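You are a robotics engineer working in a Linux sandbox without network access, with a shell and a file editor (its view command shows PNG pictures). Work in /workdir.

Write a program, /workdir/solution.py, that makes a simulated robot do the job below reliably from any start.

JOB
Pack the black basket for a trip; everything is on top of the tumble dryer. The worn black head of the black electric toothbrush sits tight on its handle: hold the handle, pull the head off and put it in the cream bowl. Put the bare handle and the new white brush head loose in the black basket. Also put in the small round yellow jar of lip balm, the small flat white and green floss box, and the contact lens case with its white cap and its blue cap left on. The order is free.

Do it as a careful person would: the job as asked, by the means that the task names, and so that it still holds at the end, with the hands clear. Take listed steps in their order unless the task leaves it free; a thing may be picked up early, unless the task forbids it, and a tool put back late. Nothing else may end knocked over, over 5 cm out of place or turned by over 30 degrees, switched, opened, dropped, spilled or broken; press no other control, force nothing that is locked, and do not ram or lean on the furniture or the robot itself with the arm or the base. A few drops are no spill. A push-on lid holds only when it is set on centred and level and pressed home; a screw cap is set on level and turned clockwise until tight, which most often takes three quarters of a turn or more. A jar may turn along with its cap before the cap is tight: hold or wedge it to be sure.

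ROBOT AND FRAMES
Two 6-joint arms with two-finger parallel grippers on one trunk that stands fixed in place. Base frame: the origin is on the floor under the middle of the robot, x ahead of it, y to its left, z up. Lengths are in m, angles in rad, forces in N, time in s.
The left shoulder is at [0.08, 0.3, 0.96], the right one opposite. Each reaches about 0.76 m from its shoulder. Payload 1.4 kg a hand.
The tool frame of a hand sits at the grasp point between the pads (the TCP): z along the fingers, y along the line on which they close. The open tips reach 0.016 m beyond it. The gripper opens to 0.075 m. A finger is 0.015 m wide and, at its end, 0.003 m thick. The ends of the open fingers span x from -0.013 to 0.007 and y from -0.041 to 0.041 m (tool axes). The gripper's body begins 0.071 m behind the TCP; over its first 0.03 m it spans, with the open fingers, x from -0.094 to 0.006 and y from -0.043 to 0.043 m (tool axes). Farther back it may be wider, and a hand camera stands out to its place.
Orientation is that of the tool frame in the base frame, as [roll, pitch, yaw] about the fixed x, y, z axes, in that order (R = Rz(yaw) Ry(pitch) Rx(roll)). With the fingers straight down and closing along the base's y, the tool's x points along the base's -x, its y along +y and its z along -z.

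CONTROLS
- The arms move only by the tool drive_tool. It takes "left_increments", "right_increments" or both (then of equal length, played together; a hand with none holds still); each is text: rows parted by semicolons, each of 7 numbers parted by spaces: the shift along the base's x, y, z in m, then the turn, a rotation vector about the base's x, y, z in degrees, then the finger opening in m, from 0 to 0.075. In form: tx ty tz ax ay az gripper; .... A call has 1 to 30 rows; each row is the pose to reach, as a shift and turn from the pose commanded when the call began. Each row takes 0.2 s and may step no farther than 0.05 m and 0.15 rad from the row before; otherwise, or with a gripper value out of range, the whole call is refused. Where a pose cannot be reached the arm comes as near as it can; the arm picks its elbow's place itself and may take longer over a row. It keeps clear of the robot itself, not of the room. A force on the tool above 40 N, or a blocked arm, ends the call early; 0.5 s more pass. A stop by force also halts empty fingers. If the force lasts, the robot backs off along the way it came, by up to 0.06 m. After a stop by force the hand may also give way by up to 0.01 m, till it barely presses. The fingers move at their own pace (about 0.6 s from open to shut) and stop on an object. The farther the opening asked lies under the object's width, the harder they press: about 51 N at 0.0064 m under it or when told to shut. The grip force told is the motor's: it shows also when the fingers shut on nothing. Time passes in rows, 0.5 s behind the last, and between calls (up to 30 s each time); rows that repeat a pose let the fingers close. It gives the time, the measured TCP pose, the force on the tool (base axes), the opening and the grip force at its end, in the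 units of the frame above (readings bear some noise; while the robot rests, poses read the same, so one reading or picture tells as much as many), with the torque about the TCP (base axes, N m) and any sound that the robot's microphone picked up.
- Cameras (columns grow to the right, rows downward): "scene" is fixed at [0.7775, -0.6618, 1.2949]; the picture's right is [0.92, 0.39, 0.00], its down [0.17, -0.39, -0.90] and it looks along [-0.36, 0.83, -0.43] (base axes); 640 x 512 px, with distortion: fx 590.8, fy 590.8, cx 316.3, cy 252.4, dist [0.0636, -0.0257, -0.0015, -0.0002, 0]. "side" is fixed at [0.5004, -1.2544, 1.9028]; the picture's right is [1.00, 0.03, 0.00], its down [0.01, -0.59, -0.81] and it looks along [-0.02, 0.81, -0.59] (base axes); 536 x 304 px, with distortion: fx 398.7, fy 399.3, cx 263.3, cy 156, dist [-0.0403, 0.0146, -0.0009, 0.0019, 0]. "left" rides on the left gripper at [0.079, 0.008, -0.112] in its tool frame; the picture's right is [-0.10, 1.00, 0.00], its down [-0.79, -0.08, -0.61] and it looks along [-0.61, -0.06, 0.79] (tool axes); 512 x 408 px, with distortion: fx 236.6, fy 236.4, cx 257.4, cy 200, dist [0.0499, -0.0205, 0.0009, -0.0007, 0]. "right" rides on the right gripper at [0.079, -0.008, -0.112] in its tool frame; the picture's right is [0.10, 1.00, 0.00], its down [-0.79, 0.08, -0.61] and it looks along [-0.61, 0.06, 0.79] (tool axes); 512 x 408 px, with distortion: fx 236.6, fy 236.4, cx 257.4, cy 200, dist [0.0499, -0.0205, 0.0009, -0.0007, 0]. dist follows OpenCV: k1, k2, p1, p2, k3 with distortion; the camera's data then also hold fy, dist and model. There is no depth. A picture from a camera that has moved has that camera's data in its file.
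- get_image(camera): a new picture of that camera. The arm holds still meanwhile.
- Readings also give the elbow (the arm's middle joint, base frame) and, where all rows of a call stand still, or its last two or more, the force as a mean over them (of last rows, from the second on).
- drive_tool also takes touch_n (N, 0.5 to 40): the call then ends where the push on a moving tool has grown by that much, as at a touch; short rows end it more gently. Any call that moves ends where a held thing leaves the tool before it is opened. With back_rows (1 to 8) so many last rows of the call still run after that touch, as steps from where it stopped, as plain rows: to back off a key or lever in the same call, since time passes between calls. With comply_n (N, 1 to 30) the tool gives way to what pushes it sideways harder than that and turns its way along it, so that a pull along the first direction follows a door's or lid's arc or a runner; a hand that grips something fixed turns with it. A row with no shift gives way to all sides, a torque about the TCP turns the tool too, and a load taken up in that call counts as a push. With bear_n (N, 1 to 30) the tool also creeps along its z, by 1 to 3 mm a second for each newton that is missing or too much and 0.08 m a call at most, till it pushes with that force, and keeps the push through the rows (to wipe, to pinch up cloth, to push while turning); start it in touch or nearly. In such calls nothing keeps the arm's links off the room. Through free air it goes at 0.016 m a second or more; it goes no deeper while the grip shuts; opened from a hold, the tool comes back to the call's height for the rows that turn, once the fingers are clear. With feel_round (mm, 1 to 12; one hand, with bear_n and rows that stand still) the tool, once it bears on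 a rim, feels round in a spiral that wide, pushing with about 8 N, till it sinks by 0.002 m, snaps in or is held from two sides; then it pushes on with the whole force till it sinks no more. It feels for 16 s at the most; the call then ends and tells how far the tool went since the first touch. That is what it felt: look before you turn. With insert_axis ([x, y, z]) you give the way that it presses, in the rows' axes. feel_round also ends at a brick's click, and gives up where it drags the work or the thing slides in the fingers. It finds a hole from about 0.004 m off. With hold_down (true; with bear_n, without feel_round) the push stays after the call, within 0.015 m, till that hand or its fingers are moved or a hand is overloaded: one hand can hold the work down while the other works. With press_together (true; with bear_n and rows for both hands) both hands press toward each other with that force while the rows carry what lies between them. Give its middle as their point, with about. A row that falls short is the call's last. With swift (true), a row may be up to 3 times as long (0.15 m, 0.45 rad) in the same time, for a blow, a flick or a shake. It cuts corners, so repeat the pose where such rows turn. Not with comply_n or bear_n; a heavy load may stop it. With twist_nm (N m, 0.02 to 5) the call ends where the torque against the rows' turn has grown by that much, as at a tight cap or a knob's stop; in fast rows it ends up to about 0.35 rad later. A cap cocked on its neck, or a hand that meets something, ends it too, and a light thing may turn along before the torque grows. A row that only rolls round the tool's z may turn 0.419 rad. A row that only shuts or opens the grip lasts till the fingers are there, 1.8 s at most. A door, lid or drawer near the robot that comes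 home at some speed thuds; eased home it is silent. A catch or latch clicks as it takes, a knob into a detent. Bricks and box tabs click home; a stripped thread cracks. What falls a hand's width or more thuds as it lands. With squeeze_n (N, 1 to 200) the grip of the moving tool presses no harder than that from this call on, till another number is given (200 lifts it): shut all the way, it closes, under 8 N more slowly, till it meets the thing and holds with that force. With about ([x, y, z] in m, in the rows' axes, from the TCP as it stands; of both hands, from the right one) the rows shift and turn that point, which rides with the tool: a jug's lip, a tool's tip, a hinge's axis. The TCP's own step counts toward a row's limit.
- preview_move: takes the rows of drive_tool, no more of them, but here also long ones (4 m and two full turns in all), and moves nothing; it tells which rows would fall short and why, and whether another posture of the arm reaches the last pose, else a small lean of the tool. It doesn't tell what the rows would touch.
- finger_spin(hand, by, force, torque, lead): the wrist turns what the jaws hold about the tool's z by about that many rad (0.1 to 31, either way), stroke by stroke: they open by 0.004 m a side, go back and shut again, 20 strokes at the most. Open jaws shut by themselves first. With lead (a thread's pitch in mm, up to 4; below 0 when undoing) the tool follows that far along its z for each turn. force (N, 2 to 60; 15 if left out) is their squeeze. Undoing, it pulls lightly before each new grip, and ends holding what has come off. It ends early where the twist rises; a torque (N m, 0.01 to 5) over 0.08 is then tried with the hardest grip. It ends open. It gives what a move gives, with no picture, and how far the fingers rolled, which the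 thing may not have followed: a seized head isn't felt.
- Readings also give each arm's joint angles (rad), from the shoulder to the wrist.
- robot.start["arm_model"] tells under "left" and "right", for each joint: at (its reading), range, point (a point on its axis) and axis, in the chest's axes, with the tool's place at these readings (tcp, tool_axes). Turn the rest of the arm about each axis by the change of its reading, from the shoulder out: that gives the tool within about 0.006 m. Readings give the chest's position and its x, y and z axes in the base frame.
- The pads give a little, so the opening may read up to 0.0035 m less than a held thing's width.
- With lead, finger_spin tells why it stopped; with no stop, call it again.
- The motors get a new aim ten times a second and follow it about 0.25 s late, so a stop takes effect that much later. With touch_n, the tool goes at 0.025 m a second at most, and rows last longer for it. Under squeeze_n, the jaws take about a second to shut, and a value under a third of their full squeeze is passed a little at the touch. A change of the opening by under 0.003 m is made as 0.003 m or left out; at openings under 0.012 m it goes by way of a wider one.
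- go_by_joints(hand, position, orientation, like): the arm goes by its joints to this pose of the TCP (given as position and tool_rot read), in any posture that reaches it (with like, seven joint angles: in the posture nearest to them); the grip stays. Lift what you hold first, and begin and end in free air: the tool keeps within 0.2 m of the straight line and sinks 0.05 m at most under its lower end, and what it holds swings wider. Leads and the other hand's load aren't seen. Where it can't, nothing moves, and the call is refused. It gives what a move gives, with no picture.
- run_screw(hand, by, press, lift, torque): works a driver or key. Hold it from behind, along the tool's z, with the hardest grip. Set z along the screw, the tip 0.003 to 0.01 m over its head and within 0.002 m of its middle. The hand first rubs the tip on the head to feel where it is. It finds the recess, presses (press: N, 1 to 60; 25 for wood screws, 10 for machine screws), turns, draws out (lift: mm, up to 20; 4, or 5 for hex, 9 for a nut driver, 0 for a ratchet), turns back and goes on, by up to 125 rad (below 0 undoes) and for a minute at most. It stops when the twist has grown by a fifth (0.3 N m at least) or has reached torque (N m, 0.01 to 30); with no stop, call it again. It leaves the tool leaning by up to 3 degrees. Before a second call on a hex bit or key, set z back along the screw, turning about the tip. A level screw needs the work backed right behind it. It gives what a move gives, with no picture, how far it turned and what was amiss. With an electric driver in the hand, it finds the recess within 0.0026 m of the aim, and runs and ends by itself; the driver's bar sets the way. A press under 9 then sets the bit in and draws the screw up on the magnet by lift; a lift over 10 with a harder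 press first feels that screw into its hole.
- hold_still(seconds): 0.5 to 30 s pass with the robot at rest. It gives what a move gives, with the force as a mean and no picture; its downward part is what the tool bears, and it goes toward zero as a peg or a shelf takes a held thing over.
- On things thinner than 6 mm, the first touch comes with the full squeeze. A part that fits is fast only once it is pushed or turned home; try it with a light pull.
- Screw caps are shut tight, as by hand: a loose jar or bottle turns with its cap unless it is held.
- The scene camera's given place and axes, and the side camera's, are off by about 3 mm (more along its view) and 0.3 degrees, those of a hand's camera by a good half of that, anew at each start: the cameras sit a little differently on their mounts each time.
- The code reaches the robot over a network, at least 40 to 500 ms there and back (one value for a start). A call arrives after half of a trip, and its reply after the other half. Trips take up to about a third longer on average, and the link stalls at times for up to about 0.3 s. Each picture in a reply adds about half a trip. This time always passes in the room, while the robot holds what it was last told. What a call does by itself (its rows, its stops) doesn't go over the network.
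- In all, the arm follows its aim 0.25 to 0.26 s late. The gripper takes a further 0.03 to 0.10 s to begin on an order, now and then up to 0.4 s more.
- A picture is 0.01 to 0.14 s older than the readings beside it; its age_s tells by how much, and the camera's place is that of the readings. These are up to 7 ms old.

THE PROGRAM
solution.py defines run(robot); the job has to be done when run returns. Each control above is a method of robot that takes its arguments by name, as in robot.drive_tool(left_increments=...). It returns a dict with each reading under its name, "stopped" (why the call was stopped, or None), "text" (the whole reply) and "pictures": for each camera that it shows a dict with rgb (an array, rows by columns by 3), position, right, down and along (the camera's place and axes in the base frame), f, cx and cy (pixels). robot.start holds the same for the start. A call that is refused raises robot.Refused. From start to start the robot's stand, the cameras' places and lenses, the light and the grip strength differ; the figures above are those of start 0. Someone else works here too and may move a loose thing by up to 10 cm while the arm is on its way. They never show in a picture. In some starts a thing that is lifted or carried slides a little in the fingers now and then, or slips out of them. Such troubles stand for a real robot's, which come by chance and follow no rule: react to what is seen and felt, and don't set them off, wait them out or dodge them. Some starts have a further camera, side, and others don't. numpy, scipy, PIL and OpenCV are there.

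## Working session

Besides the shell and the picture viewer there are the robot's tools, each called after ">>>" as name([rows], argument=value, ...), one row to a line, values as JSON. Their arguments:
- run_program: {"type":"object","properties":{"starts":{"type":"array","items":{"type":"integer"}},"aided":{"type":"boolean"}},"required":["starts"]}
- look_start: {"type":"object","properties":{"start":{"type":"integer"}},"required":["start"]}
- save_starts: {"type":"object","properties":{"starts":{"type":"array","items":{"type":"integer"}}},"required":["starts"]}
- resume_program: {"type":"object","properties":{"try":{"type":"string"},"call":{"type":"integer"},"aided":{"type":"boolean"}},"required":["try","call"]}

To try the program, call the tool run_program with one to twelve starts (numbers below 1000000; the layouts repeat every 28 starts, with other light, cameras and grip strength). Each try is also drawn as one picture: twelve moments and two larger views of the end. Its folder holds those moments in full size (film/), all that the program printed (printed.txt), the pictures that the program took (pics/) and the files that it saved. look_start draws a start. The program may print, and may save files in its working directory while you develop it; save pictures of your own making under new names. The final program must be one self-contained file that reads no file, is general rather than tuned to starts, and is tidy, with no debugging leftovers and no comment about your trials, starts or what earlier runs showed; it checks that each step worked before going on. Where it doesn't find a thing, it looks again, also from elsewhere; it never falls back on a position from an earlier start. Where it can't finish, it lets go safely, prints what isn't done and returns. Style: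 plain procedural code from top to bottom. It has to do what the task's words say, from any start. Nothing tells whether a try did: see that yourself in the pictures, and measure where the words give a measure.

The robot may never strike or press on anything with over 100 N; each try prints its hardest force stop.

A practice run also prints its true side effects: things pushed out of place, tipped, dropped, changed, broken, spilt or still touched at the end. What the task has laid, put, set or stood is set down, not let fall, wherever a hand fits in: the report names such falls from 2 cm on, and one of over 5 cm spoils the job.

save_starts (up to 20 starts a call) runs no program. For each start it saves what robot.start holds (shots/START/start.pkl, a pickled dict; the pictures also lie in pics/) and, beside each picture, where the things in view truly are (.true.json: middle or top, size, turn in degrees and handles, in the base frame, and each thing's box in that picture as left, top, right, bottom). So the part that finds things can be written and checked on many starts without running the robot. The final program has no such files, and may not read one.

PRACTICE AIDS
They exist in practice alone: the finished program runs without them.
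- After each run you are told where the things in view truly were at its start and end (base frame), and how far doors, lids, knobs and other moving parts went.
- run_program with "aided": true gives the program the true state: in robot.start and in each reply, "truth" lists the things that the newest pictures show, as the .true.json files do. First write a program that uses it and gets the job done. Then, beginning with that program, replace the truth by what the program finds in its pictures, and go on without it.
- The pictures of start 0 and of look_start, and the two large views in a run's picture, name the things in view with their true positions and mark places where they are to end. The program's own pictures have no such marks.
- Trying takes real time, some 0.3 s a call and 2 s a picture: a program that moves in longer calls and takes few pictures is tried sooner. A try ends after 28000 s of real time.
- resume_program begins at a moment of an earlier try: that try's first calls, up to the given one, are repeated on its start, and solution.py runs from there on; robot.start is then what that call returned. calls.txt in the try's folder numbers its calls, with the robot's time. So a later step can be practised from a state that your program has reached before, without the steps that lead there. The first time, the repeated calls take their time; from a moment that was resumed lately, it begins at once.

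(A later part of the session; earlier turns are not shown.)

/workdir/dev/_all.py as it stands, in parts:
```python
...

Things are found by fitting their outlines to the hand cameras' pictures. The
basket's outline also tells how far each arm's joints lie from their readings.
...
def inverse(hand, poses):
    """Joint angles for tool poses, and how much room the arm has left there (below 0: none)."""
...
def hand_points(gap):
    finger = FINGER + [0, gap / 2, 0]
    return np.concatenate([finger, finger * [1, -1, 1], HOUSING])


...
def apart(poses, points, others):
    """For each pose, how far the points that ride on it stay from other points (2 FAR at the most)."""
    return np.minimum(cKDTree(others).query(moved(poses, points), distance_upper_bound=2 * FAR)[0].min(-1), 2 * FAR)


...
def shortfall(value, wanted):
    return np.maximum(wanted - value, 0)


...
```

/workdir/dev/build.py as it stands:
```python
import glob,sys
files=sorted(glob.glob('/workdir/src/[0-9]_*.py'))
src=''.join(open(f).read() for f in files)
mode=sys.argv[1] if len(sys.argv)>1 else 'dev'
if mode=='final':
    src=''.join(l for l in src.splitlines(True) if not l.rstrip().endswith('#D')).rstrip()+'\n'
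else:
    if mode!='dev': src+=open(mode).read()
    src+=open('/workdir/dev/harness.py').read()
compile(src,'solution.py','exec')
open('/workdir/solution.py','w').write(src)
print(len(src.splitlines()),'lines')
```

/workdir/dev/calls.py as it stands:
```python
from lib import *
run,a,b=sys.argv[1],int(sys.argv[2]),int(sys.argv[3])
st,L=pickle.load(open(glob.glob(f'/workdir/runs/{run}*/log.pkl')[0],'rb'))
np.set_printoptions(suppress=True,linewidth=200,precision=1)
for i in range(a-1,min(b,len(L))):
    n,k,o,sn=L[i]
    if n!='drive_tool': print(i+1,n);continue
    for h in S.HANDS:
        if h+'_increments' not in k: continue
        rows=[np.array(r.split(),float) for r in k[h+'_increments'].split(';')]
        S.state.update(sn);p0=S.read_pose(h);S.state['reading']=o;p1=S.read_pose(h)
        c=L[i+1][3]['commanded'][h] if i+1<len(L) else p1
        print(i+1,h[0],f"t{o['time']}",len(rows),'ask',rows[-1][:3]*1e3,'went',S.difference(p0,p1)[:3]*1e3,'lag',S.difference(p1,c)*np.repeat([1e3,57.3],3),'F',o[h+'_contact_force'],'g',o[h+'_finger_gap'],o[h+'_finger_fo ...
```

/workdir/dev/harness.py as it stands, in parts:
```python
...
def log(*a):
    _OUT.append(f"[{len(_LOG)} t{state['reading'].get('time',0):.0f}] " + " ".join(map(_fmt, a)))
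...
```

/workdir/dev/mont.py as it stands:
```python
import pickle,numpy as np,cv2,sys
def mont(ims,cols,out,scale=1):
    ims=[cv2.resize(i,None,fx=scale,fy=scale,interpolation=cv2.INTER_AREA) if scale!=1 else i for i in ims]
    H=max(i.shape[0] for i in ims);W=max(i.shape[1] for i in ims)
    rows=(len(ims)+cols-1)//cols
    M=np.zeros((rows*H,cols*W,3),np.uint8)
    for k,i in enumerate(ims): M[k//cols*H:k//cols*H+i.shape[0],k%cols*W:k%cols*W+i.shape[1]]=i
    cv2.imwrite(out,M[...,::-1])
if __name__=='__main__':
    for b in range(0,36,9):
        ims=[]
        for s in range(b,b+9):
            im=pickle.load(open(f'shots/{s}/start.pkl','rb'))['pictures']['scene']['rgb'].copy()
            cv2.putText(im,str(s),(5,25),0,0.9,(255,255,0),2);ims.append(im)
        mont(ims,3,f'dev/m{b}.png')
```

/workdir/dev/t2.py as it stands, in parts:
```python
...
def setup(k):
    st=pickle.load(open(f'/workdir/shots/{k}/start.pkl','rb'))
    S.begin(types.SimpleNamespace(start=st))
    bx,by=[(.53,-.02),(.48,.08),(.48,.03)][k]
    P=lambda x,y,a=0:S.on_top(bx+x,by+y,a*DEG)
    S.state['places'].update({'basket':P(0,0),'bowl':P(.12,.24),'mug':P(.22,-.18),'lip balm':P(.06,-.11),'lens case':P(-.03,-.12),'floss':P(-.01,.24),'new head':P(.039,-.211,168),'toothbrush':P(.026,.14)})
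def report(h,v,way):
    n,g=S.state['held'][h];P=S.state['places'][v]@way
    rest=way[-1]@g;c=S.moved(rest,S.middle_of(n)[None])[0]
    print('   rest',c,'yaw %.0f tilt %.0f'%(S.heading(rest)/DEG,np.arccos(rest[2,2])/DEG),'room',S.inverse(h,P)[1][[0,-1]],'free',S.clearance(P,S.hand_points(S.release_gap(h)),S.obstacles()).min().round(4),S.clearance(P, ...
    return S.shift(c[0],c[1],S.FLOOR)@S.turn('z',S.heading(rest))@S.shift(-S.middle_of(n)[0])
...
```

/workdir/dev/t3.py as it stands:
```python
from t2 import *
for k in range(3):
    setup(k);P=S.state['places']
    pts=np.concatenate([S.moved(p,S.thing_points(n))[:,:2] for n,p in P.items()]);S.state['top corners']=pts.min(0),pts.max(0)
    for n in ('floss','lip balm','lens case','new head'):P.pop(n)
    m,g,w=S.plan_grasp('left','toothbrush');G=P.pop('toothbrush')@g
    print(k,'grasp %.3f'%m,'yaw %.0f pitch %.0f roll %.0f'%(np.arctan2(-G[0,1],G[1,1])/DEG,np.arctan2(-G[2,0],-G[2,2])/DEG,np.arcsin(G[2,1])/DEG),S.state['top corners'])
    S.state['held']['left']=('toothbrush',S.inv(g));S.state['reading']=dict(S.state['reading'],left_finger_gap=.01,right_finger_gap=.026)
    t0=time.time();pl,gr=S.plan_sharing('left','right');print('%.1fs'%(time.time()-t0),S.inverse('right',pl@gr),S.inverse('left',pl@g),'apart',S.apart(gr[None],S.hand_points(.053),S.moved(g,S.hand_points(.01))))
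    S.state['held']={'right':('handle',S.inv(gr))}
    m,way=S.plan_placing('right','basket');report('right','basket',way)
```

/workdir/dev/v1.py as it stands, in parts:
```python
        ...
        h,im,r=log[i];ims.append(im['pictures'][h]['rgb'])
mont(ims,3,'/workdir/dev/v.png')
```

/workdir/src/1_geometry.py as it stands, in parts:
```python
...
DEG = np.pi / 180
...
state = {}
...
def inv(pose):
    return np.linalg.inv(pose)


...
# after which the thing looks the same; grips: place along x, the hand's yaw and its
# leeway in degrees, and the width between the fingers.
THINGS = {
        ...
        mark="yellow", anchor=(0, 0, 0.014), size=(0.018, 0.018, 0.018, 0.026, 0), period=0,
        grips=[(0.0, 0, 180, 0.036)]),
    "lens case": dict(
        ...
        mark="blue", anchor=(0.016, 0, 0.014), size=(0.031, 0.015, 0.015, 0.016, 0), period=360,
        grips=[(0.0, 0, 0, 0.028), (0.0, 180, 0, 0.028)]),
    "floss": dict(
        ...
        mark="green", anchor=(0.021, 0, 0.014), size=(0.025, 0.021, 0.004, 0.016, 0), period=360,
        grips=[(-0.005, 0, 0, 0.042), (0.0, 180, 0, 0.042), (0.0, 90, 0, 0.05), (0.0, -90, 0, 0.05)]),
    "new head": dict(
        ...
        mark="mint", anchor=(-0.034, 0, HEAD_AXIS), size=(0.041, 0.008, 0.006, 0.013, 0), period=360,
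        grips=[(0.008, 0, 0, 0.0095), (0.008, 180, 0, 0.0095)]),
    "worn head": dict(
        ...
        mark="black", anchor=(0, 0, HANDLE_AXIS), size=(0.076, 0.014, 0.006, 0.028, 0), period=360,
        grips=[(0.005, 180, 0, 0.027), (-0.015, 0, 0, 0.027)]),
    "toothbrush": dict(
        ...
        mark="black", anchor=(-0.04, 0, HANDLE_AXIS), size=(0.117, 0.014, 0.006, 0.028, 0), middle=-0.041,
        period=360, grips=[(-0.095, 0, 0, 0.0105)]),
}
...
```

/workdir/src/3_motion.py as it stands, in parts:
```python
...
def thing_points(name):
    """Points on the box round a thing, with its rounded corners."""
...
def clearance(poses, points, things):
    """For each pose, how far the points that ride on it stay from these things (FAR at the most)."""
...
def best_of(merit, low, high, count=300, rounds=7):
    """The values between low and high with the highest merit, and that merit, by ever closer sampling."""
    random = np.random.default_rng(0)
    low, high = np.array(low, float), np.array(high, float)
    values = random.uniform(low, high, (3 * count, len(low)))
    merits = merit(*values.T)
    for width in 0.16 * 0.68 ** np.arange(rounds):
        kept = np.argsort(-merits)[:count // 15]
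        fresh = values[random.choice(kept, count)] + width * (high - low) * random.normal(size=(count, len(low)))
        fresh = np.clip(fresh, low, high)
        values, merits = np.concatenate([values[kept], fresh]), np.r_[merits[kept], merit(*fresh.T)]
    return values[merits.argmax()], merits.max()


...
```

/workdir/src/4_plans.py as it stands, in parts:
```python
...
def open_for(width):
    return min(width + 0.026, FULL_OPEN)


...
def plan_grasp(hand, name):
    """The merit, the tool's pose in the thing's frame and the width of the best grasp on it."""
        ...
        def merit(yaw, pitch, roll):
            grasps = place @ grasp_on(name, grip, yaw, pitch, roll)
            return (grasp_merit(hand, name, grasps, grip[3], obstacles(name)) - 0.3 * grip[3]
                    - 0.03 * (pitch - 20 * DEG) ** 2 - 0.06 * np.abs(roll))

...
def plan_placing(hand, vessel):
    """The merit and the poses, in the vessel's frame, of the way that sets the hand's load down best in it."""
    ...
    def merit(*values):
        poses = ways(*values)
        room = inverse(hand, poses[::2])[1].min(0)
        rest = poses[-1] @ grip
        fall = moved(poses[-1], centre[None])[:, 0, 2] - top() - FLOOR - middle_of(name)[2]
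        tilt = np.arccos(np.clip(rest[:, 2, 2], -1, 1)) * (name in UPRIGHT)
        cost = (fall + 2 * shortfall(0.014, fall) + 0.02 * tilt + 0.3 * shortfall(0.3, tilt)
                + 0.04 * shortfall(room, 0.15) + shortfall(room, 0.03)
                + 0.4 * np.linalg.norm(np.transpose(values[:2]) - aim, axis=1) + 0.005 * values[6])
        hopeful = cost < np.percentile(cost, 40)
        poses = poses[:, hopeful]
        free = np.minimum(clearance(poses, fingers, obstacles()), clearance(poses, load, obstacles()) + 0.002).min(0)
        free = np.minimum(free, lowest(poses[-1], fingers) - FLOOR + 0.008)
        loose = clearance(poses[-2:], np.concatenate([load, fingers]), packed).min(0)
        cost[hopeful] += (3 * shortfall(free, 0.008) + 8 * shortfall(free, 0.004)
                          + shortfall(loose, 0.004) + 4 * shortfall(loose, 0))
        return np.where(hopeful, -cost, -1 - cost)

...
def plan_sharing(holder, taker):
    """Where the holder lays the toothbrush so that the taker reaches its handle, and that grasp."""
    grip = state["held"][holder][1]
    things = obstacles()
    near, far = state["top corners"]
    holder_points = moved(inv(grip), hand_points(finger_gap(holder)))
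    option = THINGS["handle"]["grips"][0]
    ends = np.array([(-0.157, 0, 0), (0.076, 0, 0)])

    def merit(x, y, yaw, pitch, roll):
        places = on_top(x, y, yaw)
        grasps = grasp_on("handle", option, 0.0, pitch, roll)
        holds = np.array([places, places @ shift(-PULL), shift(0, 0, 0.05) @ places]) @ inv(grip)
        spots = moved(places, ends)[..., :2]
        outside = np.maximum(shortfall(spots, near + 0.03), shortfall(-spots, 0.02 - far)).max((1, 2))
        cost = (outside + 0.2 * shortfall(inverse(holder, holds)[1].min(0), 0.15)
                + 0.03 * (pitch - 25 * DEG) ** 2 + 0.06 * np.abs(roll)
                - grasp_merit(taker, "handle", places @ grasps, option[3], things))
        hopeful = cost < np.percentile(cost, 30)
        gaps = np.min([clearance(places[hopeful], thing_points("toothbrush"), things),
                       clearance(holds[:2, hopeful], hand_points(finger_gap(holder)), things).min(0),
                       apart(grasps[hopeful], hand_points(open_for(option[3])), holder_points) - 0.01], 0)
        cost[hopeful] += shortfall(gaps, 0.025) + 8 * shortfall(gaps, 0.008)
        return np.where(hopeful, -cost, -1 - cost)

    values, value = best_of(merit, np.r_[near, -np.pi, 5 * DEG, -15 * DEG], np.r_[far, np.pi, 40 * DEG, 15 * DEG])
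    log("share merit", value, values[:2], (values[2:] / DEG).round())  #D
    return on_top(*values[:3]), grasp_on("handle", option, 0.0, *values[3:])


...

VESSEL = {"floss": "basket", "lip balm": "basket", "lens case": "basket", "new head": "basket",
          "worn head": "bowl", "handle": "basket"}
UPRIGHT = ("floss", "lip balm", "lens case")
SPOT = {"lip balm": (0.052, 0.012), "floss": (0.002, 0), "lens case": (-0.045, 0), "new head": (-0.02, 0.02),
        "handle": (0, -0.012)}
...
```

```bash
cd /workdir && python - <<'E'
s=open('src/1_geometry.py').read()
s=s.replace("grips=[(0.0, 0, 180, 0.036)])","grips=[(0.0, 0, 180, 0.036, 25)])")
s=s.replace("grips=[(0.0, 0, 0, 0.028), (0.0, 180, 0, 0.028)])","grips=[(0.0, 0, 0, 0.028, 20), (0.0, 180, 0, 0.028, 20)])")
s=s.replace("grips=[(-0.005, 0, 0, 0.042), (0.0, 180, 0, 0.042), (0.0, 90, 0, 0.05), (0.0, -90, 0, 0.05)])","grips=[(-0.005, 0, 0, 0.042, 20), (0.0, 180, 0, 0.042, 20),\n               (0.0, 90, 0, 0.05, 20), (0.0, -90, 0, 0.05, 20)])")
s=s.replace("grips=[(0.008, 0, 0, 0.0095), (0.008, 180, 0, 0.0095)])","grips=[(0.008, 0, 0, 0.0095, 20), (0.008, 180, 0, 0.0095, 20)])")
s=s.replace("grips=[(0.005, 180, 0, 0.027), (-0.015, 0, 0, 0.027)])","grips=[(0.01, 180, 0, 0.027, 24), (-0.015, 0, 0, 0.027, 20)])")
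s=s.replace("grips=[(-0.095, 0, 0, 0.0105)])","grips=[(-0.098, 0, 0, 0.0105, 35)])")
s=s.replace("# leeway in degrees, and the width between the fingers.","# leeway in degrees, the width between the fingers and the best pitch in degrees.")
open('src/1_geometry.py','w').write(s)
s=open('src/4_plans.py').read()
s=s.replace("- 0.03 * (pitch - 20 * DEG) ** 2","- 0.05 * (pitch - grip[4] * DEG) ** 2").replace("+ 0.03 * (pitch - 25 * DEG) ** 2","+ 0.2 * (pitch - option[4] * DEG) ** 2")
s=s.replace("0.3 * shortfall(0.3, tilt)","0.3 * shortfall(0.45, tilt)")
s=s.replace("outside = np.maximum(shortfall(spots, near + 0.03), shortfall(-spots, 0.02 - far)).max((1, 2))","outside = np.maximum(shortfall(spots, near + 0.025), shortfall(-spots, 0.02 - far)).max((1, 2))")
s=s.replace("apart(grasps[hopeful], hand_points(open_for(option[3])), holder_points) - 0.01], 0)","apart(grasps[hopeful], hand_points(open_for(option[3])), holder_points) - 0.003], 0)").replace("shortfall(gaps, 0.025) + 8 * shortfall(gaps, 0.008)","shortfall(gaps, 0.02) + 8 * shortfall(gaps, 0.008)")
s=s.replace("np.r_[far, np.pi, 40 * DEG, 15 * DEG])","np.r_[far, np.pi, 40 * DEG, 15 * DEG], 750, 10)")
open('src/4_plans.py','w').write(s)
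E
cat > dev/t4.py <<'E'
from t2 import *
S.log=lambda *a:0
for k in (0,1):
    for n,h in (('floss','left'),('lip balm','right'),('lens case','right')):
        setup(k);m,g,w=S.plan_grasp(h,n);S.state['places'].pop(n)
        S.state['held'][h]=(n,S.inv(g));S.state['reading']=dict(S.state['reading'],**{h+'_finger_gap':w-.001})
        for x in (-.05,0,.045):
            S.SPOT[n]=(x,0.012*(n=='lip balm'));m,way=S.plan_placing(h,'basket');print(k,n,x,'%.3f'%m,end='');report(h,'basket',way)
E
cd dev; python t4.py; python t3.py
```

```text
0 floss -0.05 -0.036   rest [-0.032 -0.006  0.016] yaw -91 tilt 7 room [0.104 0.105] free 0.0034 0.0063
0 floss 0 -0.024   rest [-0.01  -0.007  0.021] yaw -90 tilt 11 room [0.392 0.153] free 0.007 0.0057
0 floss 0.045 -0.039   rest [ 0.013 -0.002  0.02 ] yaw -87 tilt 16 room [0.258 0.164] free 0.0042 0.0091
0 lip balm -0.05 -0.016   rest [-0.037  0.015  0.021] yaw 34 tilt 8 room [0.195 0.246] free 0.0072 0.0063
0 lip balm 0 -0.013   rest [-0.004  0.013  0.021] yaw 30 tilt 11 room [0.561 0.151] free 0.0077 0.0088
0 lip balm 0.045 -0.024   rest [0.044 0.011 0.024] yaw 29 tilt 21 room [0.223 0.143] free 0.0055 0.0109
0 lens case -0.05 -0.014   rest [-0.036 -0.001  0.015] yaw 91 tilt 3 room [0.137 0.132] free 0.0072 0.0054
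0 lens case 0 -0.017   rest [-0.006  0.002  0.017] yaw 90 tilt 9 room [0.15  0.185] free 0.0065 0.0045
0 lens case 0.045 -0.029   rest [ 0.042 -0.001  0.02 ] yaw 87 tilt 17 room [0.689 0.139] free 0.0046 0.0058
1 floss -0.05 -0.014   rest [-0.028 -0.006  0.015] yaw -90 tilt 3 room [0.244 0.555] free 0.0079 0.0064
1 floss 0 -0.007   rest [ 0.001 -0.004  0.016] yaw -90 tilt 1 room [0.185 0.436] free 0.0081 0.009
1 floss 0.045 -0.012   rest [ 0.032 -0.004  0.014] yaw -90 tilt 1 room [0.177 0.193] free 0.0073 0.0088
1 lip balm -0.05 -0.016   rest [-0.036  0.015  0.019] yaw 9 tilt 1 room [0.524 0.226] free 0.006 0.0045
1 lip balm 0 -0.014   rest [-0.001  0.015  0.019] yaw 9 tilt 5 room [0.222 0.139] free 0.0057 0.005
1 lip balm 0.045 -0.027   rest [0.039 0.015 0.023] yaw 7 tilt 11 room [0.67  0.063] free 0.0052 0.0054
1 lens case -0.05 -0.020   rest [-0.031  0.001  0.016] yaw 90 tilt 6 room [0.767 0.135] free 0.0069 0.006
1 lens case 0 -0.020   rest [-0.007  0.002  0.017] yaw 90 tilt 9 room [0.114 0.06 ] free 0.0069 0.0049
1 lens case 0.045 -0.031   rest [0.042 0.002 0.024] yaw 86 tilt 20 room [0.212 0.144] free 0.005 0.0053
0 grasp -0.003 yaw -0 pitch 36 roll -0 (array([ 0.398, -0.246]), array([0.786, 0.268]))
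share merit -0.032 [0.401 0.106] [-92.  25.  -6.]
0.9s (array([ 0.849,  0.79 ,  1.176,  0.776,  1.379, -0.679]), np.float64(0.44689593892024815)) (array([ 0.091,  0.367,  1.874,  0.855,  0.942, -1.493]), np.float64(0.5065065017567503)) apart [0.023]
plan handle right merit -0.039 [-0.001 -0.003  0.003] [-34.  25.  -1.  12.] 0.014
   rest [-0.001 -0.003  0.022] yaw 177 tilt 5 room [0.275 0.141] free 0.0025 0.0058
1 grasp -0.003 yaw -0 pitch 36 roll -0 (array([ 0.348, -0.146]), array([0.736, 0.368]))
share merit -0.061 [ 0.348 -0.057] [-82.  21.  -0.]
0.9s (array([ 0.632,  0.365,  1.834,  0.759,  1.252, -1.049]), np.float64(0.7173013084804314)) (array([ 0.635,  0.218,  2.111,  0.342,  1.135, -0.691]), np.float64(0.8838099234136028)) apart [0.019]
plan handle right merit -0.098 [-0.004 -0.006  0.002] [ 28.  21. -15.  15.] 0.009
   rest [-0.004 -0.006  0.022] yaw -110 tilt 15 room [0.474 0.236] free -0.0029 -0.0049
2 grasp -0.003 yaw -0 pitch 36 roll -0 (array([ 0.348, -0.196]), array([0.736, 0.318]))
share merit -0.06 [ 0.348 -0.092] [-82.  21.   0.]
0.8s (array([ 0.544,  0.308,  1.911,  0.775,  1.228, -1.142]), np.float64(0.7010028313127783)) (array([ 0.717,  0.287,  2.026,  0.324,  1.175, -0.608]), np.float64(0.9685837080813404)) apart [0.02]
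plan handle right merit -0.041 [ 0.    -0.003  0.004] [-41.  24.  -2.  11.] 0.008
   rest [ 0.    -0.003  0.025] yaw 177 tilt 3 room [0.21  0.153] free 0.0025 0.0067
```

```bash
cd /workdir && python - <<'E'
s=open('src/4_plans.py').read()
s=s.replace('''                + 0.4 * np.linalg.norm(np.transpose(values[:2]) - aim, axis=1) + 0.005 * values[6])
''','''                + 0.4 * np.linalg.norm(np.transpose(values[:2]) - aim, axis=1) + 0.005 * values[6]
                + 8 * shortfall(clearance(poses[-1], np.concatenate([load, fingers[::6]]), {vessel: place}), 0.002))
''')
s=s.replace('''        cost = (outside + 0.2 * shortfall(inverse(holder, holds)[1].min(0), 0.15)
''','''        cost = (outside + 0.2 * shortfall(inverse(holder, holds)[1].min(0), 0.15)
                + shortfall(clearance(places, thing_points("toothbrush"), things), 0.02)
''')
s=s.replace('''        gaps = np.min([clearance(places[hopeful], thing_points("toothbrush"), things),
                       clearance(holds''','''        gaps = np.min([clearance(holds''')
s=s.replace('''SPOT = {"lip balm": (0.052, 0.012), "floss": (0.002, 0), "lens case": (-0.045, 0), "new head": (-0.02, 0.02),''','''SPOT = {"lip balm": (0.058, 0.015), "floss": (-0.04, 0), "lens case": (0.01, 0), "new head": (-0.02, 0.022),''')
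s=s.replace("np.r_[near, -np.pi, 5 * DEG, -15 * DEG], np.r_[far, np.pi, 40 * DEG, 15 * DEG]","np.r_[near, -np.pi, 15 * DEG, -12 * DEG], np.r_[far, 0, 35 * DEG, 12 * DEG]")
open('src/4_plans.py','w').write(s)
s=open('src/3_motion.py').read()
s=s.replace("(3 * count, len(low))","(6 * count, len(low))")
open('src/3_motion.py','w').write(s)
E
cd dev; python t2.py | grep -v "s$"; python t3.py
```

```text
plan floss left merit -0.026 [-0.023 -0.003  0.006] [-53.  22.   6.  22.] 0.01
   rest [-0.023 -0.003  0.021] yaw -88 tilt 7 room [0.619 0.053] free 0.0076 0.0095
plan lip balm right merit -0.029 [0.049 0.01  0.002] [ 53.  33. -14.  13.] 0.021
   rest [0.049 0.01  0.024] yaw 25 tilt 21 room [0.495 0.153] free 0.0054 0.0123
plan lens case right merit -0.042 [0.012 0.001 0.015] [ 55.  25. -10.   6.] 0.025
   rest [0.012 0.001 0.031] yaw 87 tilt 12 room [0.216 0.126] free 0.0088 0.007
plan new head right merit -0.032 [-0.021  0.013  0.016] [-27.  18.   7.  10.] 0.005
   rest [-0.021  0.013  0.027] yaw -176 tilt 7 room [0.225 0.152] free 0.0085 0.0156
plan floss left merit -0.01 [-0.032 -0.004  0.003] [-62.  21.  -0.   6.] 0.005
   rest [-0.032 -0.004  0.015] yaw -90 tilt 3 room [0.341 0.54 ] free 0.0077 0.0087
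plan lip balm right merit -0.031 [0.046 0.015 0.005] [ 45.  36. -14.  12.] 0.022
   rest [0.046 0.015 0.025] yaw 16 tilt 16 room [0.437 0.108] free 0.0052 0.0058
plan lens case right merit -0.025 [0.008 0.001 0.008] [ 44.  25. -13.  10.] 0.027
   rest [0.008 0.001 0.024] yaw 88 tilt 14 room [0.381 0.137] free 0.0079 0.0063
plan new head right merit -0.039 [-0.023  0.017  0.017] [-49.  18.  15.  19.] 0.024
   rest [-0.023  0.017  0.029] yaw 173 tilt 15 room [0.761 0.158] free 0.0074 0.0095
plan floss left merit -0.011 [-0.031 -0.005  0.002] [-57.  22.   0.   2.] 0.013
   rest [-0.031 -0.005  0.015] yaw -90 tilt 4 room [0.227 0.529] free 0.0076 0.0073
plan lip balm right merit -0.023 [0.045 0.013 0.003] [50. 33. -9. 18.] 0.012
   rest [0.045 0.013 0.022] yaw 11 tilt 9 room [0.608 0.157] free 0.0057 0.0075
plan lens case right merit -0.027 [ 0.009 -0.002  0.008] [50. 21. -7. 20.] 0.011
   rest [ 0.009 -0.002  0.021] yaw 89 tilt 7 room [0.638 0.143] free 0.008 0.0065
plan new head right merit -0.031 [-0.02   0.008  0.016] [-31.  19.   2.   5.] 0.031
   rest [-0.02   0.008  0.026] yaw -173 tilt 2 room [0.236 0.17 ] free 0.0081 0.0142
0 grasp -0.003 yaw -0 pitch 37 roll -0 (array([ 0.398, -0.246]), array([0.786, 0.268]))
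share merit -0.032 [0.401 0.104] [-91.  23.  -3.]
1.1s (array([ 0.839,  0.842,  1.078,  0.871,  1.353, -0.68 ]), np.float64(0.3418352807224745)) (array([ 0.091,  0.365,  1.881,  0.848,  0.93 , -1.49 ]), np.float64(0.5094905814955331)) apart [0.023]
plan handle right merit -0.04 [ 0.002 -0.006  0.008] [-36.  28.  -3.   8.] 0.028
   rest [ 0.002 -0.006  0.031] yaw 176 tilt 5 room [0.279 0.156] free 0.003 0.0028
1 grasp -0.003 yaw -0 pitch 37 roll -0 (array([ 0.348, -0.146]), array([0.736, 0.368]))
share merit -0.059 [ 0.348 -0.035] [-82.  26.   0.]
1.0s (array([ 0.644,  0.382,  1.822,  0.71 ,  1.179, -1.024]), np.float64(0.7660098114525236)) (array([ 0.576,  0.173,  2.168,  0.344,  1.103, -0.742]), np.float64(0.8265703477065465)) apart [0.027]
plan handle right merit -0.049 [-0.003 -0.001  0.002] [-44.  33.   1.  16.] 0.0
   rest [-0.003 -0.001  0.029] yaw 178 tilt 7 room [0.365 0.161] free 0.0022 0.005
2 grasp -0.003 yaw -0 pitch 37 roll -0 (array([ 0.348, -0.196]), array([0.736, 0.318]))
share merit -0.059 [ 0.348 -0.088] [-82.  27.   0.]
0.9s (array([ 0.51 ,  0.289,  1.95 ,  0.725,  1.139, -1.162]), np.float64(0.7505618679152157)) (array([ 0.705,  0.274,  2.048,  0.309,  1.163, -0.616]), np.float64(0.9466977113666197)) apart [0.028]
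plan handle right merit -0.041 [-0.005 -0.001  0.007] [-41.  23.   0.  25.] 0.007
   rest [-0.005 -0.001  0.029] yaw 178 tilt 4 room [0.773 0.166] free 0.0031 0.0023
```

```bash
cd /workdir && python dev/build.py
```

```text
1214 lines
```

>>> run_program(starts=[0], aided=true)

```text
start 0: the program ran to its end; ended at 312 s after 181 calls; force stops 0; side effects: none; picture: runs/008_start0/film.png
truly, at the start (base frame, m): electric toothbrush middle [0.556, 0.12, 0.866], turned -90.0 degrees; black brush basket top [0.53, -0.02, 0.853], turned 0.0 degrees; lip balm jar middle [0.59, -0.13, 0.863], turned -90.0 degrees; sealed floss box middle [0.52, 0.22, 0.858], turned -90.0 degrees; contact lens case middle [0.5, -0.14, 0.856], turned 0.0 degrees; new brush head middle [0.569, -0.231, 0.856], turned 0.0 degrees; tumble dryer start button middle [0.354, -0.235, 0.76], slid to -0.0 (shut 0.0, open 0.002); tumble dryer water tank middle [0.428, 0.208, 0.768], slid to 0.0 (shut 0.0, open 0.2); washing machine start button middle [0.374, 0.395, 0.76], slid to -0.0 (shut 0.0, open 0.002); white lens case cap middle [0.484, -0.14, 0.86], turned 0.0 degrees; worn brush head middle [0.439, 0.12, 0.865], turned -90.0 degrees; blue lens case cap middle [0.516, -0.14, 0.86], turned 0.0 degrees; tumble dryer power button middle [0.354, -0.13, 0.76], slid to -0.0 (shut 0.0, open 0.002); washing machine power button middle [0.374, 0.5, 0.76], slid to -0.0 (shut 0.0, open 0.002); lather bowl middle [0.65, 0.22, 0.873], turned -90.0 degrees; tumble dryer program dial middle [0.346, 0.025, 0.776], turned to 0.0 degrees (shut 0.0, open 315.0)
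truly, at the end (base frame, m): electric toothbrush middle [0.519, -0.027, 0.884], turned 73.0 degrees; lip balm jar middle [0.583, -0.012, 0.867], turned -72.0 degrees; sealed floss box middle [0.504, -0.027, 0.862], turned 180.0 degrees; new brush head middle [0.499, 0.007, 0.861], turned -86.0 degrees; tumble dryer water tank middle [0.428, 0.208, 0.768], slid to 0.0 (shut 0.0, open 0.2); tumble dryer power button middle [0.354, -0.13, 0.76], slid to -0.0 (shut 0.0, open 0.002); black brush basket middle [0.529, -0.021, 0.895], turned 0.0 degrees; tumble dryer program dial middle [0.346, 0.025, 0.776], turned to 0.0 degrees (shut 0.0, open 315.0); lather bowl middle [0.65, 0.22, 0.873], turned -90.0 degrees; worn brush head middle [0.653, 0.197, 0.882], turned -59.0 degrees; blue lens case cap middle [0.55, -0.006, 0.864], turned 83.0 degrees; blue hand towel middle [0.631, 0.485, 0.858], its own corners [[0.478, 0.384, 0.855], [0.778, 0.384, 0.854], [0.779, 0.392, 0.863], [0.481, 0.393, 0.864]], 58% lying open; tooth mug middle [0.75, -0.2, 0.898], turned -90.0 degrees
truly, parts that move: tumble dryer start button slides from 0 (shut) to 2 (open) mm: -0 at the start, -0 to -0 on the way, -0 at the end; tumble dryer water tank slides from 0 (shut) to 200 (open) mm: 0 at the start, 0 to 0 on the way, 0 at the end; washing machine start button slides from 0 (shut) to 2 (open) mm: -0 at the start, -0 to -0 on the way, -0 at the end; tumble dryer power button slides from 0 (shut) to 2 (open) mm: -0 at the start, -0 to -0 on the way, -0 at the end; washing machine power button slides from 0 (shut) to 2 (open) mm: -0 at the start, -0 to -0 on the way, -0 at the end; tumble dryer program dial turns from 0 (shut) to 315 (open) degrees: 0 at the start, 0 to 0 on the way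, 0 at the end; tumble dryer door turns from 0 (shut) to 130 (open) degrees: 0 at the start, 0 to 0 on the way, 0 at the end; washing machine program dial turns from 0 (shut) to 315 (open) degrees: 0 at the start, 0 to 0 on the way, 0 at the end
```

```bash
cd /workdir && cat runs/008_start0/log.txt | cut -c1-260
```

```text
[2 t3] travel left 10 margin 0.0100 top 1.04
[4 t6] look left  |baske -1,-14,-1 |bowl 2,-13 |floss 49,-16,170 |tooth 1,-12,-1 |new h -127,342,180
[4 t6] travel left 8 margin 0.0100 top 1.043
[6 t11] look left  |baske 6,-7,0 |mug 30,-37 |bowl 1,-2 |tooth 5,-5,1 |new h -124,345,177
[6 t11] travel left 10 margin 0.0100 top 1.011
[8 t14] look left  |baske 8,-3,0 |mug 24,-17 |bowl 5,1 |tooth 7,-0,1 |new h -123,348,176
[8 t14] travel left 8 margin 0.0100 top 1.04
[9 t18] travel right 10 margin 0.0100 top 1.04
[11 t21] look right  |baske 7,-2,-0 |mug |bowl 10,-2 |lip b 9,-2 |lens  8,-1,-4 |tooth 9,-0,-1 |new h -119,355,176
[11 t21] travel right 8 margin 0.0100 top 1.04
[13 t24] look right  |baske 5,-1,-0 |mug 13,-1 |lip b 4,-2 |lens  4,-1,-3 |new h -122,356,176
[13 t24] travel right 10 margin 0.0100 top 1.01
[15 t28] look right  |baske 5,-1,-0 |mug 15,-3 |lip b 5,-3 |lens  5,-2,-2
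[15 t28] travel right 8 margin 0.0100 top 1.04
[16 t31] grasp floss -0.0161 <0.563,0.205,0.866|-10,34,-0>
[16 t31] travel left 13 margin 0.0100 top 1.039
[18 t34] look left  |baske 7,-2,-1 |bowl 11,0 |floss 7,2,-0 |tooth 7,-1,0
[18 t34] grasp floss -0.0127 <0.519,0.222,0.867|-0,19,0>
[18 t34] travel left 7 margin 0.0082 top 0.9194
[20 t38] look left  |baske 7,-2,-1 |bowl 12,2 |floss 8,2,-0 |tooth 9,1,0 |new h -120,354,-174
[23 t42] down 0.0008 miss [0.0012,0.0009,-0.0008] [-2.4, 0.1, 4.5] lag [0.0011,0.0022,-0.012]
[25 t44] look left  |baske 8,-2,-1 |floss 9,1,-1 |tooth 9,-2,0
[26 t47] gap 0.0414 18.8
[27 t49] plan floss left merit -0.0322 [-0.0198,-0.0057,0.0076] [-57.,20.,11.,7.] 0.0080
[27 t49] travel left 20 margin 0.0032 top 0.9871
[29 t55] look left  |baske 8,-3,-0 |mug 15,-17 ||held floss 8,-5,1 y-4 t18/18 foot0.961
[35 t63] placed True <-0.022,0.006,0.035|-90,21,11> miss [-0.0002,0.0008,-0.0007] [-9.8, 5.5, -1.6]
[36 t63] look left  |baske 8,-3,-0 ||held floss 9,-4,0 y-1 t12/11 foot0.858
[42 t71] look left  |baske 8,-3,-0 |mug 18,-16
[42 t71] travel left 17 margin 0.0071 top 1.04
[43 t76] grasp lip balm -0.0196 <0.593,-0.137,0.869|61,40,5>
[43 t76] travel right 15 margin 0.0100 top 1.04
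[45 t80] look right  |baske 5,-8,-1 |mug 9,-16 |lip b 2,-9 |lens  2,-9,0
[48 t85] down -0.0005 miss [0.0026,0.0018,0.0001] [-10.9, -3.2, 1.7] lag [0.0015,0.0033,-0.0147]
[50 t86] look right  |baske 5,-9,-1 |lip b 1,-10 |lens  1,-11,1
[51 t89] gap 0.0360 19.5
[52 t91] plan lip balm right merit -0.0212 [0.0542,0.012,0.0059] [52.,35.,-13.,13.] 0.0243
[52 t91] travel right 14 margin 0.0064 top 0.9945
[54 t96] look right  |baske 5,-9,-1 ||held lip b 8,-10,0 y95 t27/27 foot0.947
[59 t103] placed True <0.049,0.007,0.040|83,35,-13> miss [-0.0008,0.,0.] [1.3, 0.7, 0.4]
[60 t103] look right  |baske 5,-9,-1 ||held lip b 8,-11,-1 y94 t19/19 foot0.856
[66 t111] look right  |baske 5,-9,-1 |bowl 17,-3
[66 t111] grasp lens case -0.0119 <0.497,-0.152,0.867|1,23,3>
[66 t111] travel right 19 margin 0.0016 top 0.9887
[68 t117] look right  |baske 5,-9,-1 |lens  5,-10,-2
[71 t122] down 0.0005 miss [-0.0012,0.0005,-0.0006] [-5.5, -1.6, 3.8] lag [0.0039,-0.0015,-0.0067]
[73 t123] look right  |baske 5,-9,-1 |lens  7,-10,-1
[74 t127] gap 0.0288 20.1
[75 t128] plan lens case right merit -0.0236 [0.0136,0.001,0.0096] [53.,27.,-9.,5.] 0.0211
[75 t128] travel right 19 margin 0.0009 top 0.9857
[77 t134] look right  |baske 5,-9,-1 |bowl 17,-2 ||held lens  4,-5,-1 y-2 t18/18 foot0.961
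[83 t142] placed True <0.012,-0.000,0.041|84,27,-10> miss [-0.0015,-0.0013,-0.0007] [-6.1, -3.4, 0.3]
[84 t142] look right  |baske 5,-9,-1 ||held lens  4,-6,-2 y-3 t13/13 foot0.863
[90 t151] look right  |baske 5,-10,-1
[90 t151] grasp new head -0.0843 <0.449,0.122,0.867|6,36,1>
[90 t151] travel right 21 margin 0.0030 top 0.9866
[92 t157] look right  |baske 5,-9,-1 |bowl 35,-9 |tooth 15,-9,-2
[92 t157] travel right 22 margin 0.0030 top 1.04
[94 t163] look right  |baske 5,-9,-1 |mug |bowl 12,-13 |tooth 11,-11,-3 |new h 13,-11,-14
[94 t163] grasp new head -0.0029 <0.570,-0.239,0.863|-14,19,-0>
[94 t163] travel right 14 margin 0.0100 top 1.042
[96 t168] look right  |baske 5,-9,-1 |new h 6,-9,-14
[99 t172] down 0.0001 miss [0.0013,-0.0006,-0.0001] [-2.1, 0.7, 4.4] lag [0.0003,-0.0007,-0.0119]
[101 t173] look right  |new h 10,-13,-14
[102 t176] gap 0.0090 26.5
[103 t178] plan new head right merit -0.0302 [-0.0187,0.0201,0.0159] [-26.,18.,11.,11.] 0.0194
[103 t178] travel right 16 margin 0.0067 top 0.9889
[105 t183] look right  |baske 5,-9,-1 |mug 6,-14 |bowl 16,-3 |tooth 11,-5,-2 ||held new h 15,-4,-0 y-63 t18/82 foot0.951
[110 t191] placed True <-0.039,0.015,0.044|5,18,11> miss [0.0013,0.0004,-0.] [-4.8, -3.8, -0.8]
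[111 t191] look right  |baske 5,-9,-1 |mug 4,-15 |bowl 10,-9 |tooth 9,-6,-3 ||held new h 14,-5,-4 y-88 t12/89 foot0.868
[117 t199] look right  |baske 5,-9,-1 |mug 8,-18 |bowl 18,-7 |tooth 13,-7,-3
[117 t199] travel right 15 margin 0.0100 top 1.04
[118 t203] grasp toothbrush -0.0032 <0.469,0.117,0.863|-3,37,-0>
[118 t203] travel left 13 margin 0.0030 top 1.04
[120 t207] look left  |baske 5,-9,-1 |bowl 18,-7 |tooth 10,-9,-1
[123 t211] down 0.0009 miss [0.0018,0.0005,-0.001] [-7.7, 2.5, 3.2] lag [0.006,0.0011,-0.0068]
[125 t212] look left  |baske 5,-9,-1 |bowl 18,-4 |tooth 13,-6,-1
[126 t215] gap 0.0112 50.9
[128 t216] look left  |baske 5,-9,-1 |bowl 20,-6 ||held tooth 12,-10,-5 y-1 t2/87 foot0.878
[128 t216] share merit -0.0355 [0.4062,0.0954] [-91.,23.,-7.]
[128 t216] travel left 31 margin 0.0030 top 1.031
[131 t226] look left  |baske 5,-9,-1 ||held tooth 4,-14,-5 y-1 t1/87 foot0.874
[134 t230] travel right 20 margin 0.0002 top 1.041
[136 t235] look right  |baske 5,-9,-1 |bowl 9,-9 |handl 5,-7,-1 ||held worn  6,-14,-4 y-1 t1/89 foot0.856
[139 t240] down 0.0018 miss [-0.0008,-0.0006,-0.0019] [-0.6, -1.7, 4.4] lag [-0.0009,0.0008,-0.0127]
[141 t241] look right  |baske 5,-9,-1 |handl 5,-8,0 ||held worn  6,-14,-3 y-1 t1/89 foot0.856
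[142 t243] gap 0.0270 50.8
[144 t245] look right  |baske 4,-9,-1 ||held worn  5,-14,-3 y-1 t2/90 foot0.862 ||held handl 7,-9,-3 y0 t1/90 foot0.858
[145 t247] pull [-0.0123,-0.0016,0.003,-0.0034,-0.0098,-0.008] [-0.0094,0.0001,0.0021,0.0092,0.0304,-0.001] [-5.5, -5.8, -2.4] [-3.7, -2.6, -3.2] chest axes: [[1.0, 0.0, 0.0], [0.0, 1.0, 0.0], [0.0, 0.0, 1.
[146 t248] pull [-0.0249,-0.003,0.0084,-0.0027,-0.0414,-0.0088] [-0.0206,0.0005,0.0054,0.0243,0.0668,0.0122] [-5.9, -6.7, -1.0] [-4.0, -1.1, -2.9] chest axes: [[1.0, 0.0, 0.0], [0.0, 1.0, 0.0], [0.0, 0.0, 1.
[147 t250] pull [-0.037,-0.0035,0.0119,-0.0086,-0.0771,-0.0076] [-0.03,0.0009,0.0085,0.0379,0.0984,0.0264] [-5.0, -9.1, -1.0] [-4.1, 1.3, -3.4] chest axes: [[1.0, 0.0, 0.0], [0.0, 1.0, 0.0], [0.0, 0.0, 1.
[148 t252] pull [-0.0489,-0.0029,0.0147,-0.0137,-0.1069,-0.0118] [-0.0403,0.0012,0.0125,0.0478,0.1338,0.0342] [-4.8, -11.8, 0.1] [-4.0, 2.2, -4.3] chest axes: [[1.0, 0.0, 0.0], [0.0, 1.0, 0.0], [0.0, 0.0, 1.
[149 t254] pull [-0.0608,-0.0049,0.018,-0.0194,-0.1379,-0.0074] [-0.0507,0.0003,0.0167,0.0575,0.1677,0.0481] [-4.3, -13.8, 1.1] [-4.7, 3.4, -4.0] chest axes: [[1.0, 0.0, 0.0], [0.0, 1.0, 0.0], [0.0, 0.0, 1.
[150 t256] pull [-0.1189,-0.0016,0.0078,-0.0041,-0.0098,0.0081] [-0.0042,0.0012,0.0047,0.0028,0.016,-0.0087] [-3.4, -0.7, 0.0] [1.4, 0.5, -0.6] heard: pop
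[151 t256] look left  |baske 5,-9,-1 |mug ||held worn  7,-15,-10 y-2 t2/79 foot0.869 ||held handl 8,-8,-2 y2 t1/99 foot0.851
[152 t256] look right  |baske 4,-10,-1 ||held worn  7,-16,-10 y-2 t2/79 foot0.869 ||held handl 8,-8,-2 y2 t1/99 foot0.851
[152 t256] plan worn head left merit -0.0786 [0.0015,-0.016,0.0161] [92.,17.,-35.,2.] 0.0041
[152 t256] travel left 36 margin 0.0030 top 0.9414
[155 t267] look left  |bowl 9,-9 ||held worn  13,-7,-10 y-11 t40/63 foot0.908 ||held handl 7,-9,-2 y2 t1/99 foot0.85
[161 t275] placed True <0.005,-0.000,0.037|83,17,-35> miss [-0.0013,0.0003,0.0017] [4.0, -0.6, 0.5]
[162 t275] look left  ||held worn  12,-7,-10 y-10 t39/63 foot0.866 ||held handl 8,-9,-2 y2 t1/99 foot0.85
[168 t281] look left  |bowl 9,-8 ||held handl 8,-9,-2 y2 t1/99 foot0.85
[168 t281] travel left 27 margin 0.0006 top 1.083
[170 t290] plan handle right merit -0.0546 [-0.002,0.0031,0.0141] [-37.,26.,6.,9.] 0.0063
[170 t290] travel right 24 margin 0.0030 top 1.005
[172 t297] look right  |baske 5,-9,-1 |mug 14,-24 |bowl 19,-7 ||held handl 5,-12,-2 y-1 t19/91 foot0.953
[173 t298] placed False <-0.021,-0.001,0.141|-6,33,12> miss [0.0069,0.0038,-0.0936] [-1.8, 0.0, -4.9]
[174 t298] look right  |baske 5,-9,-1 |mug 13,-23 |bowl 16,-12 ||held handl 6,-11,-2 y-2 t21/90 foot0.963
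[180 t307] look right  |baske 5,-9,-1 |mug 8,-20 |bowl 14,-13
[180 t307] travel right 16 margin 0.0100 top 1.04
cpu 22
```

View /workdir/runs/008_start0/film.png

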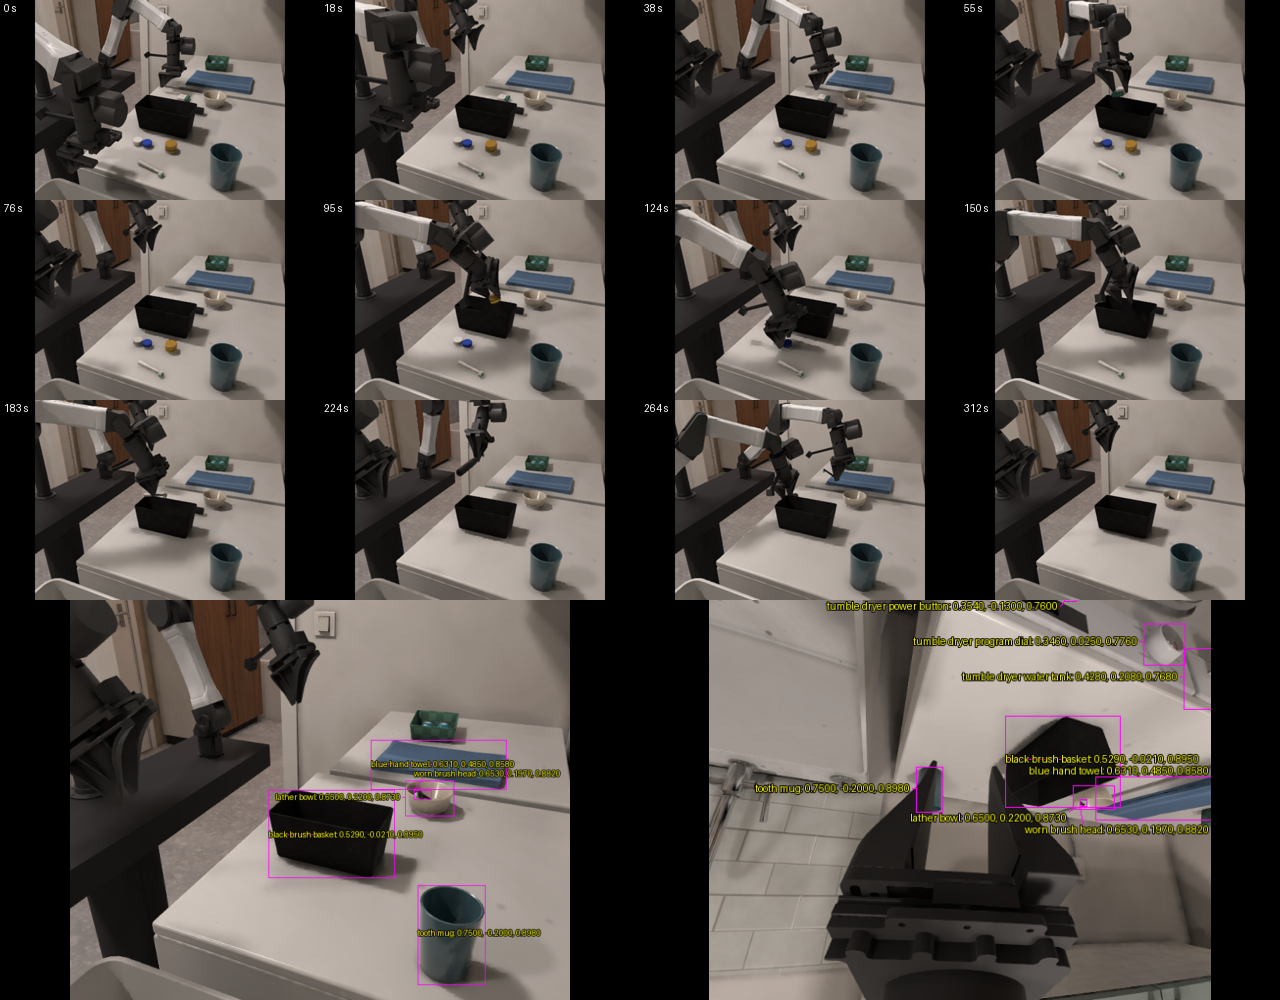

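```bash
cd /workdir/dev && python calls.py 008 168 180; cat ../runs/008_start0/printed.txt; ls ../runs/008_start0
```

```text
168 get_image
169 l t287.7 24 ask [-243.8   41.1  139.6] went [-240.9   38.7  151.8] lag [-3.   1.5 -0.6 -0.1  0.  -0.1] F [5.7, -0.7, 4.0] g 0.0187 0.0 q3 1.445  
170 l t289.9 7 ask [-87.7  14.  -43. ] went [-90.6  14.7 -42.4] lag [-0.1  0.8 -1.2 -0.1 -0.3  0.1] F [2.7, -1.2, 3.6] g 0.0187 0.1 q3 1.909  
171 r t296.6 24 ask [ 109.2 -117.4  108.2] went [ 104.5 -118.3   94.6] lag [ 4.8  0.4 15.1  1.2 -2.3 -1. ] F [10.4, 7.0, 2.6] g 0.027 50.8 q3 1.031  
172 get_image
173 r t298.5 2 ask [ 5.   0.3 15.2] went [ 3.5 -0.3  9.6] lag [ 6.3  1.  20.7  1.5 -3.1 -0.5] F [-1.8, 0.0, -4.9] g 0.027 50.8 q3 1.03  
174 get_image
175 r t300.6 2 ask [0. 0. 0.] went [2.2 1.2 3.5] lag [ 4.1 -0.2 17.2  1.  -2.3 -0.6] F [0.0, 0.5, -1.7] g 0.0349 0.0 q3 1.03  
176 r t302.8 7 ask [  4.2   2.3 -77.6] went [  6.6   2.6 -56.6] lag [ 1.8 -0.5 -3.9 -0.3  0.1 -0.1] F [-7.7, -5.5, -1.8] g 0.0349 0.0 q3 1.031  
177 r t303.8 1 ask [-3.9 -1.3  3.8] went [-2.  -0.4  0. ] lag [-0.1 -1.3 -0.1 -0.   0.2  0.1] F [1.2, 1.6, -0.5] g 0.0349 0.1 q3 1.031  
178 r t305.3 3 ask [-3.4 -1.8 28.7] went [-1.7 -1.1 23. ] lag [-1.8 -2.   5.6  0.4 -0.1  0. ] F [2.3, 3.0, 0.5] g 0.0349 0.0 q3 1.025  
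179 r t306.8 3 ask [-3.5 -1.9 35.5] went [-4.5 -1.9 33.7] lag [-0.8 -2.   7.4  0.4 -0.7 -0.2] F [6.2, 4.0, 2.3] g 0.0349 0.1 q3 1.023  
180 get_image
calls.txt
film
film.png
log.pkl
log.txt
pics
printed.txt
solution.py
```

```bash
cd /workdir && cat > dev/pics.py <<'E'
from lib import *
run=sys.argv[1];cols=3;scale=float(sys.argv[2])
st,L=pickle.load(open(glob.glob(f'/workdir/runs/{run}*/log.pkl')[0],'rb'))
ims=[]
for i in (map(int,sys.argv[3:]) if len(sys.argv)>3 else [i+1 for i,l in enumerate(L) if l[0]=='get_image']):
    n,k,o,sn=L[i-1];im=(255*(o['pictures'][k['camera']]['rgb']/255.)**.65).astype(np.uint8)
    cv2.putText(im,f"{i}{k['camera'][0]}",(5,395),0,0.9,(255,255,0),2);ims.append(im)
mont(ims,int(3/scale+.01),'/workdir/dev/v.png',scale)
E
cd dev && python pics.py 008 0.75 25 29 36 42 54 66 73 77 90 101 105 117 125 128 136 141 151 152 155 168
```

```text
(no output)
```

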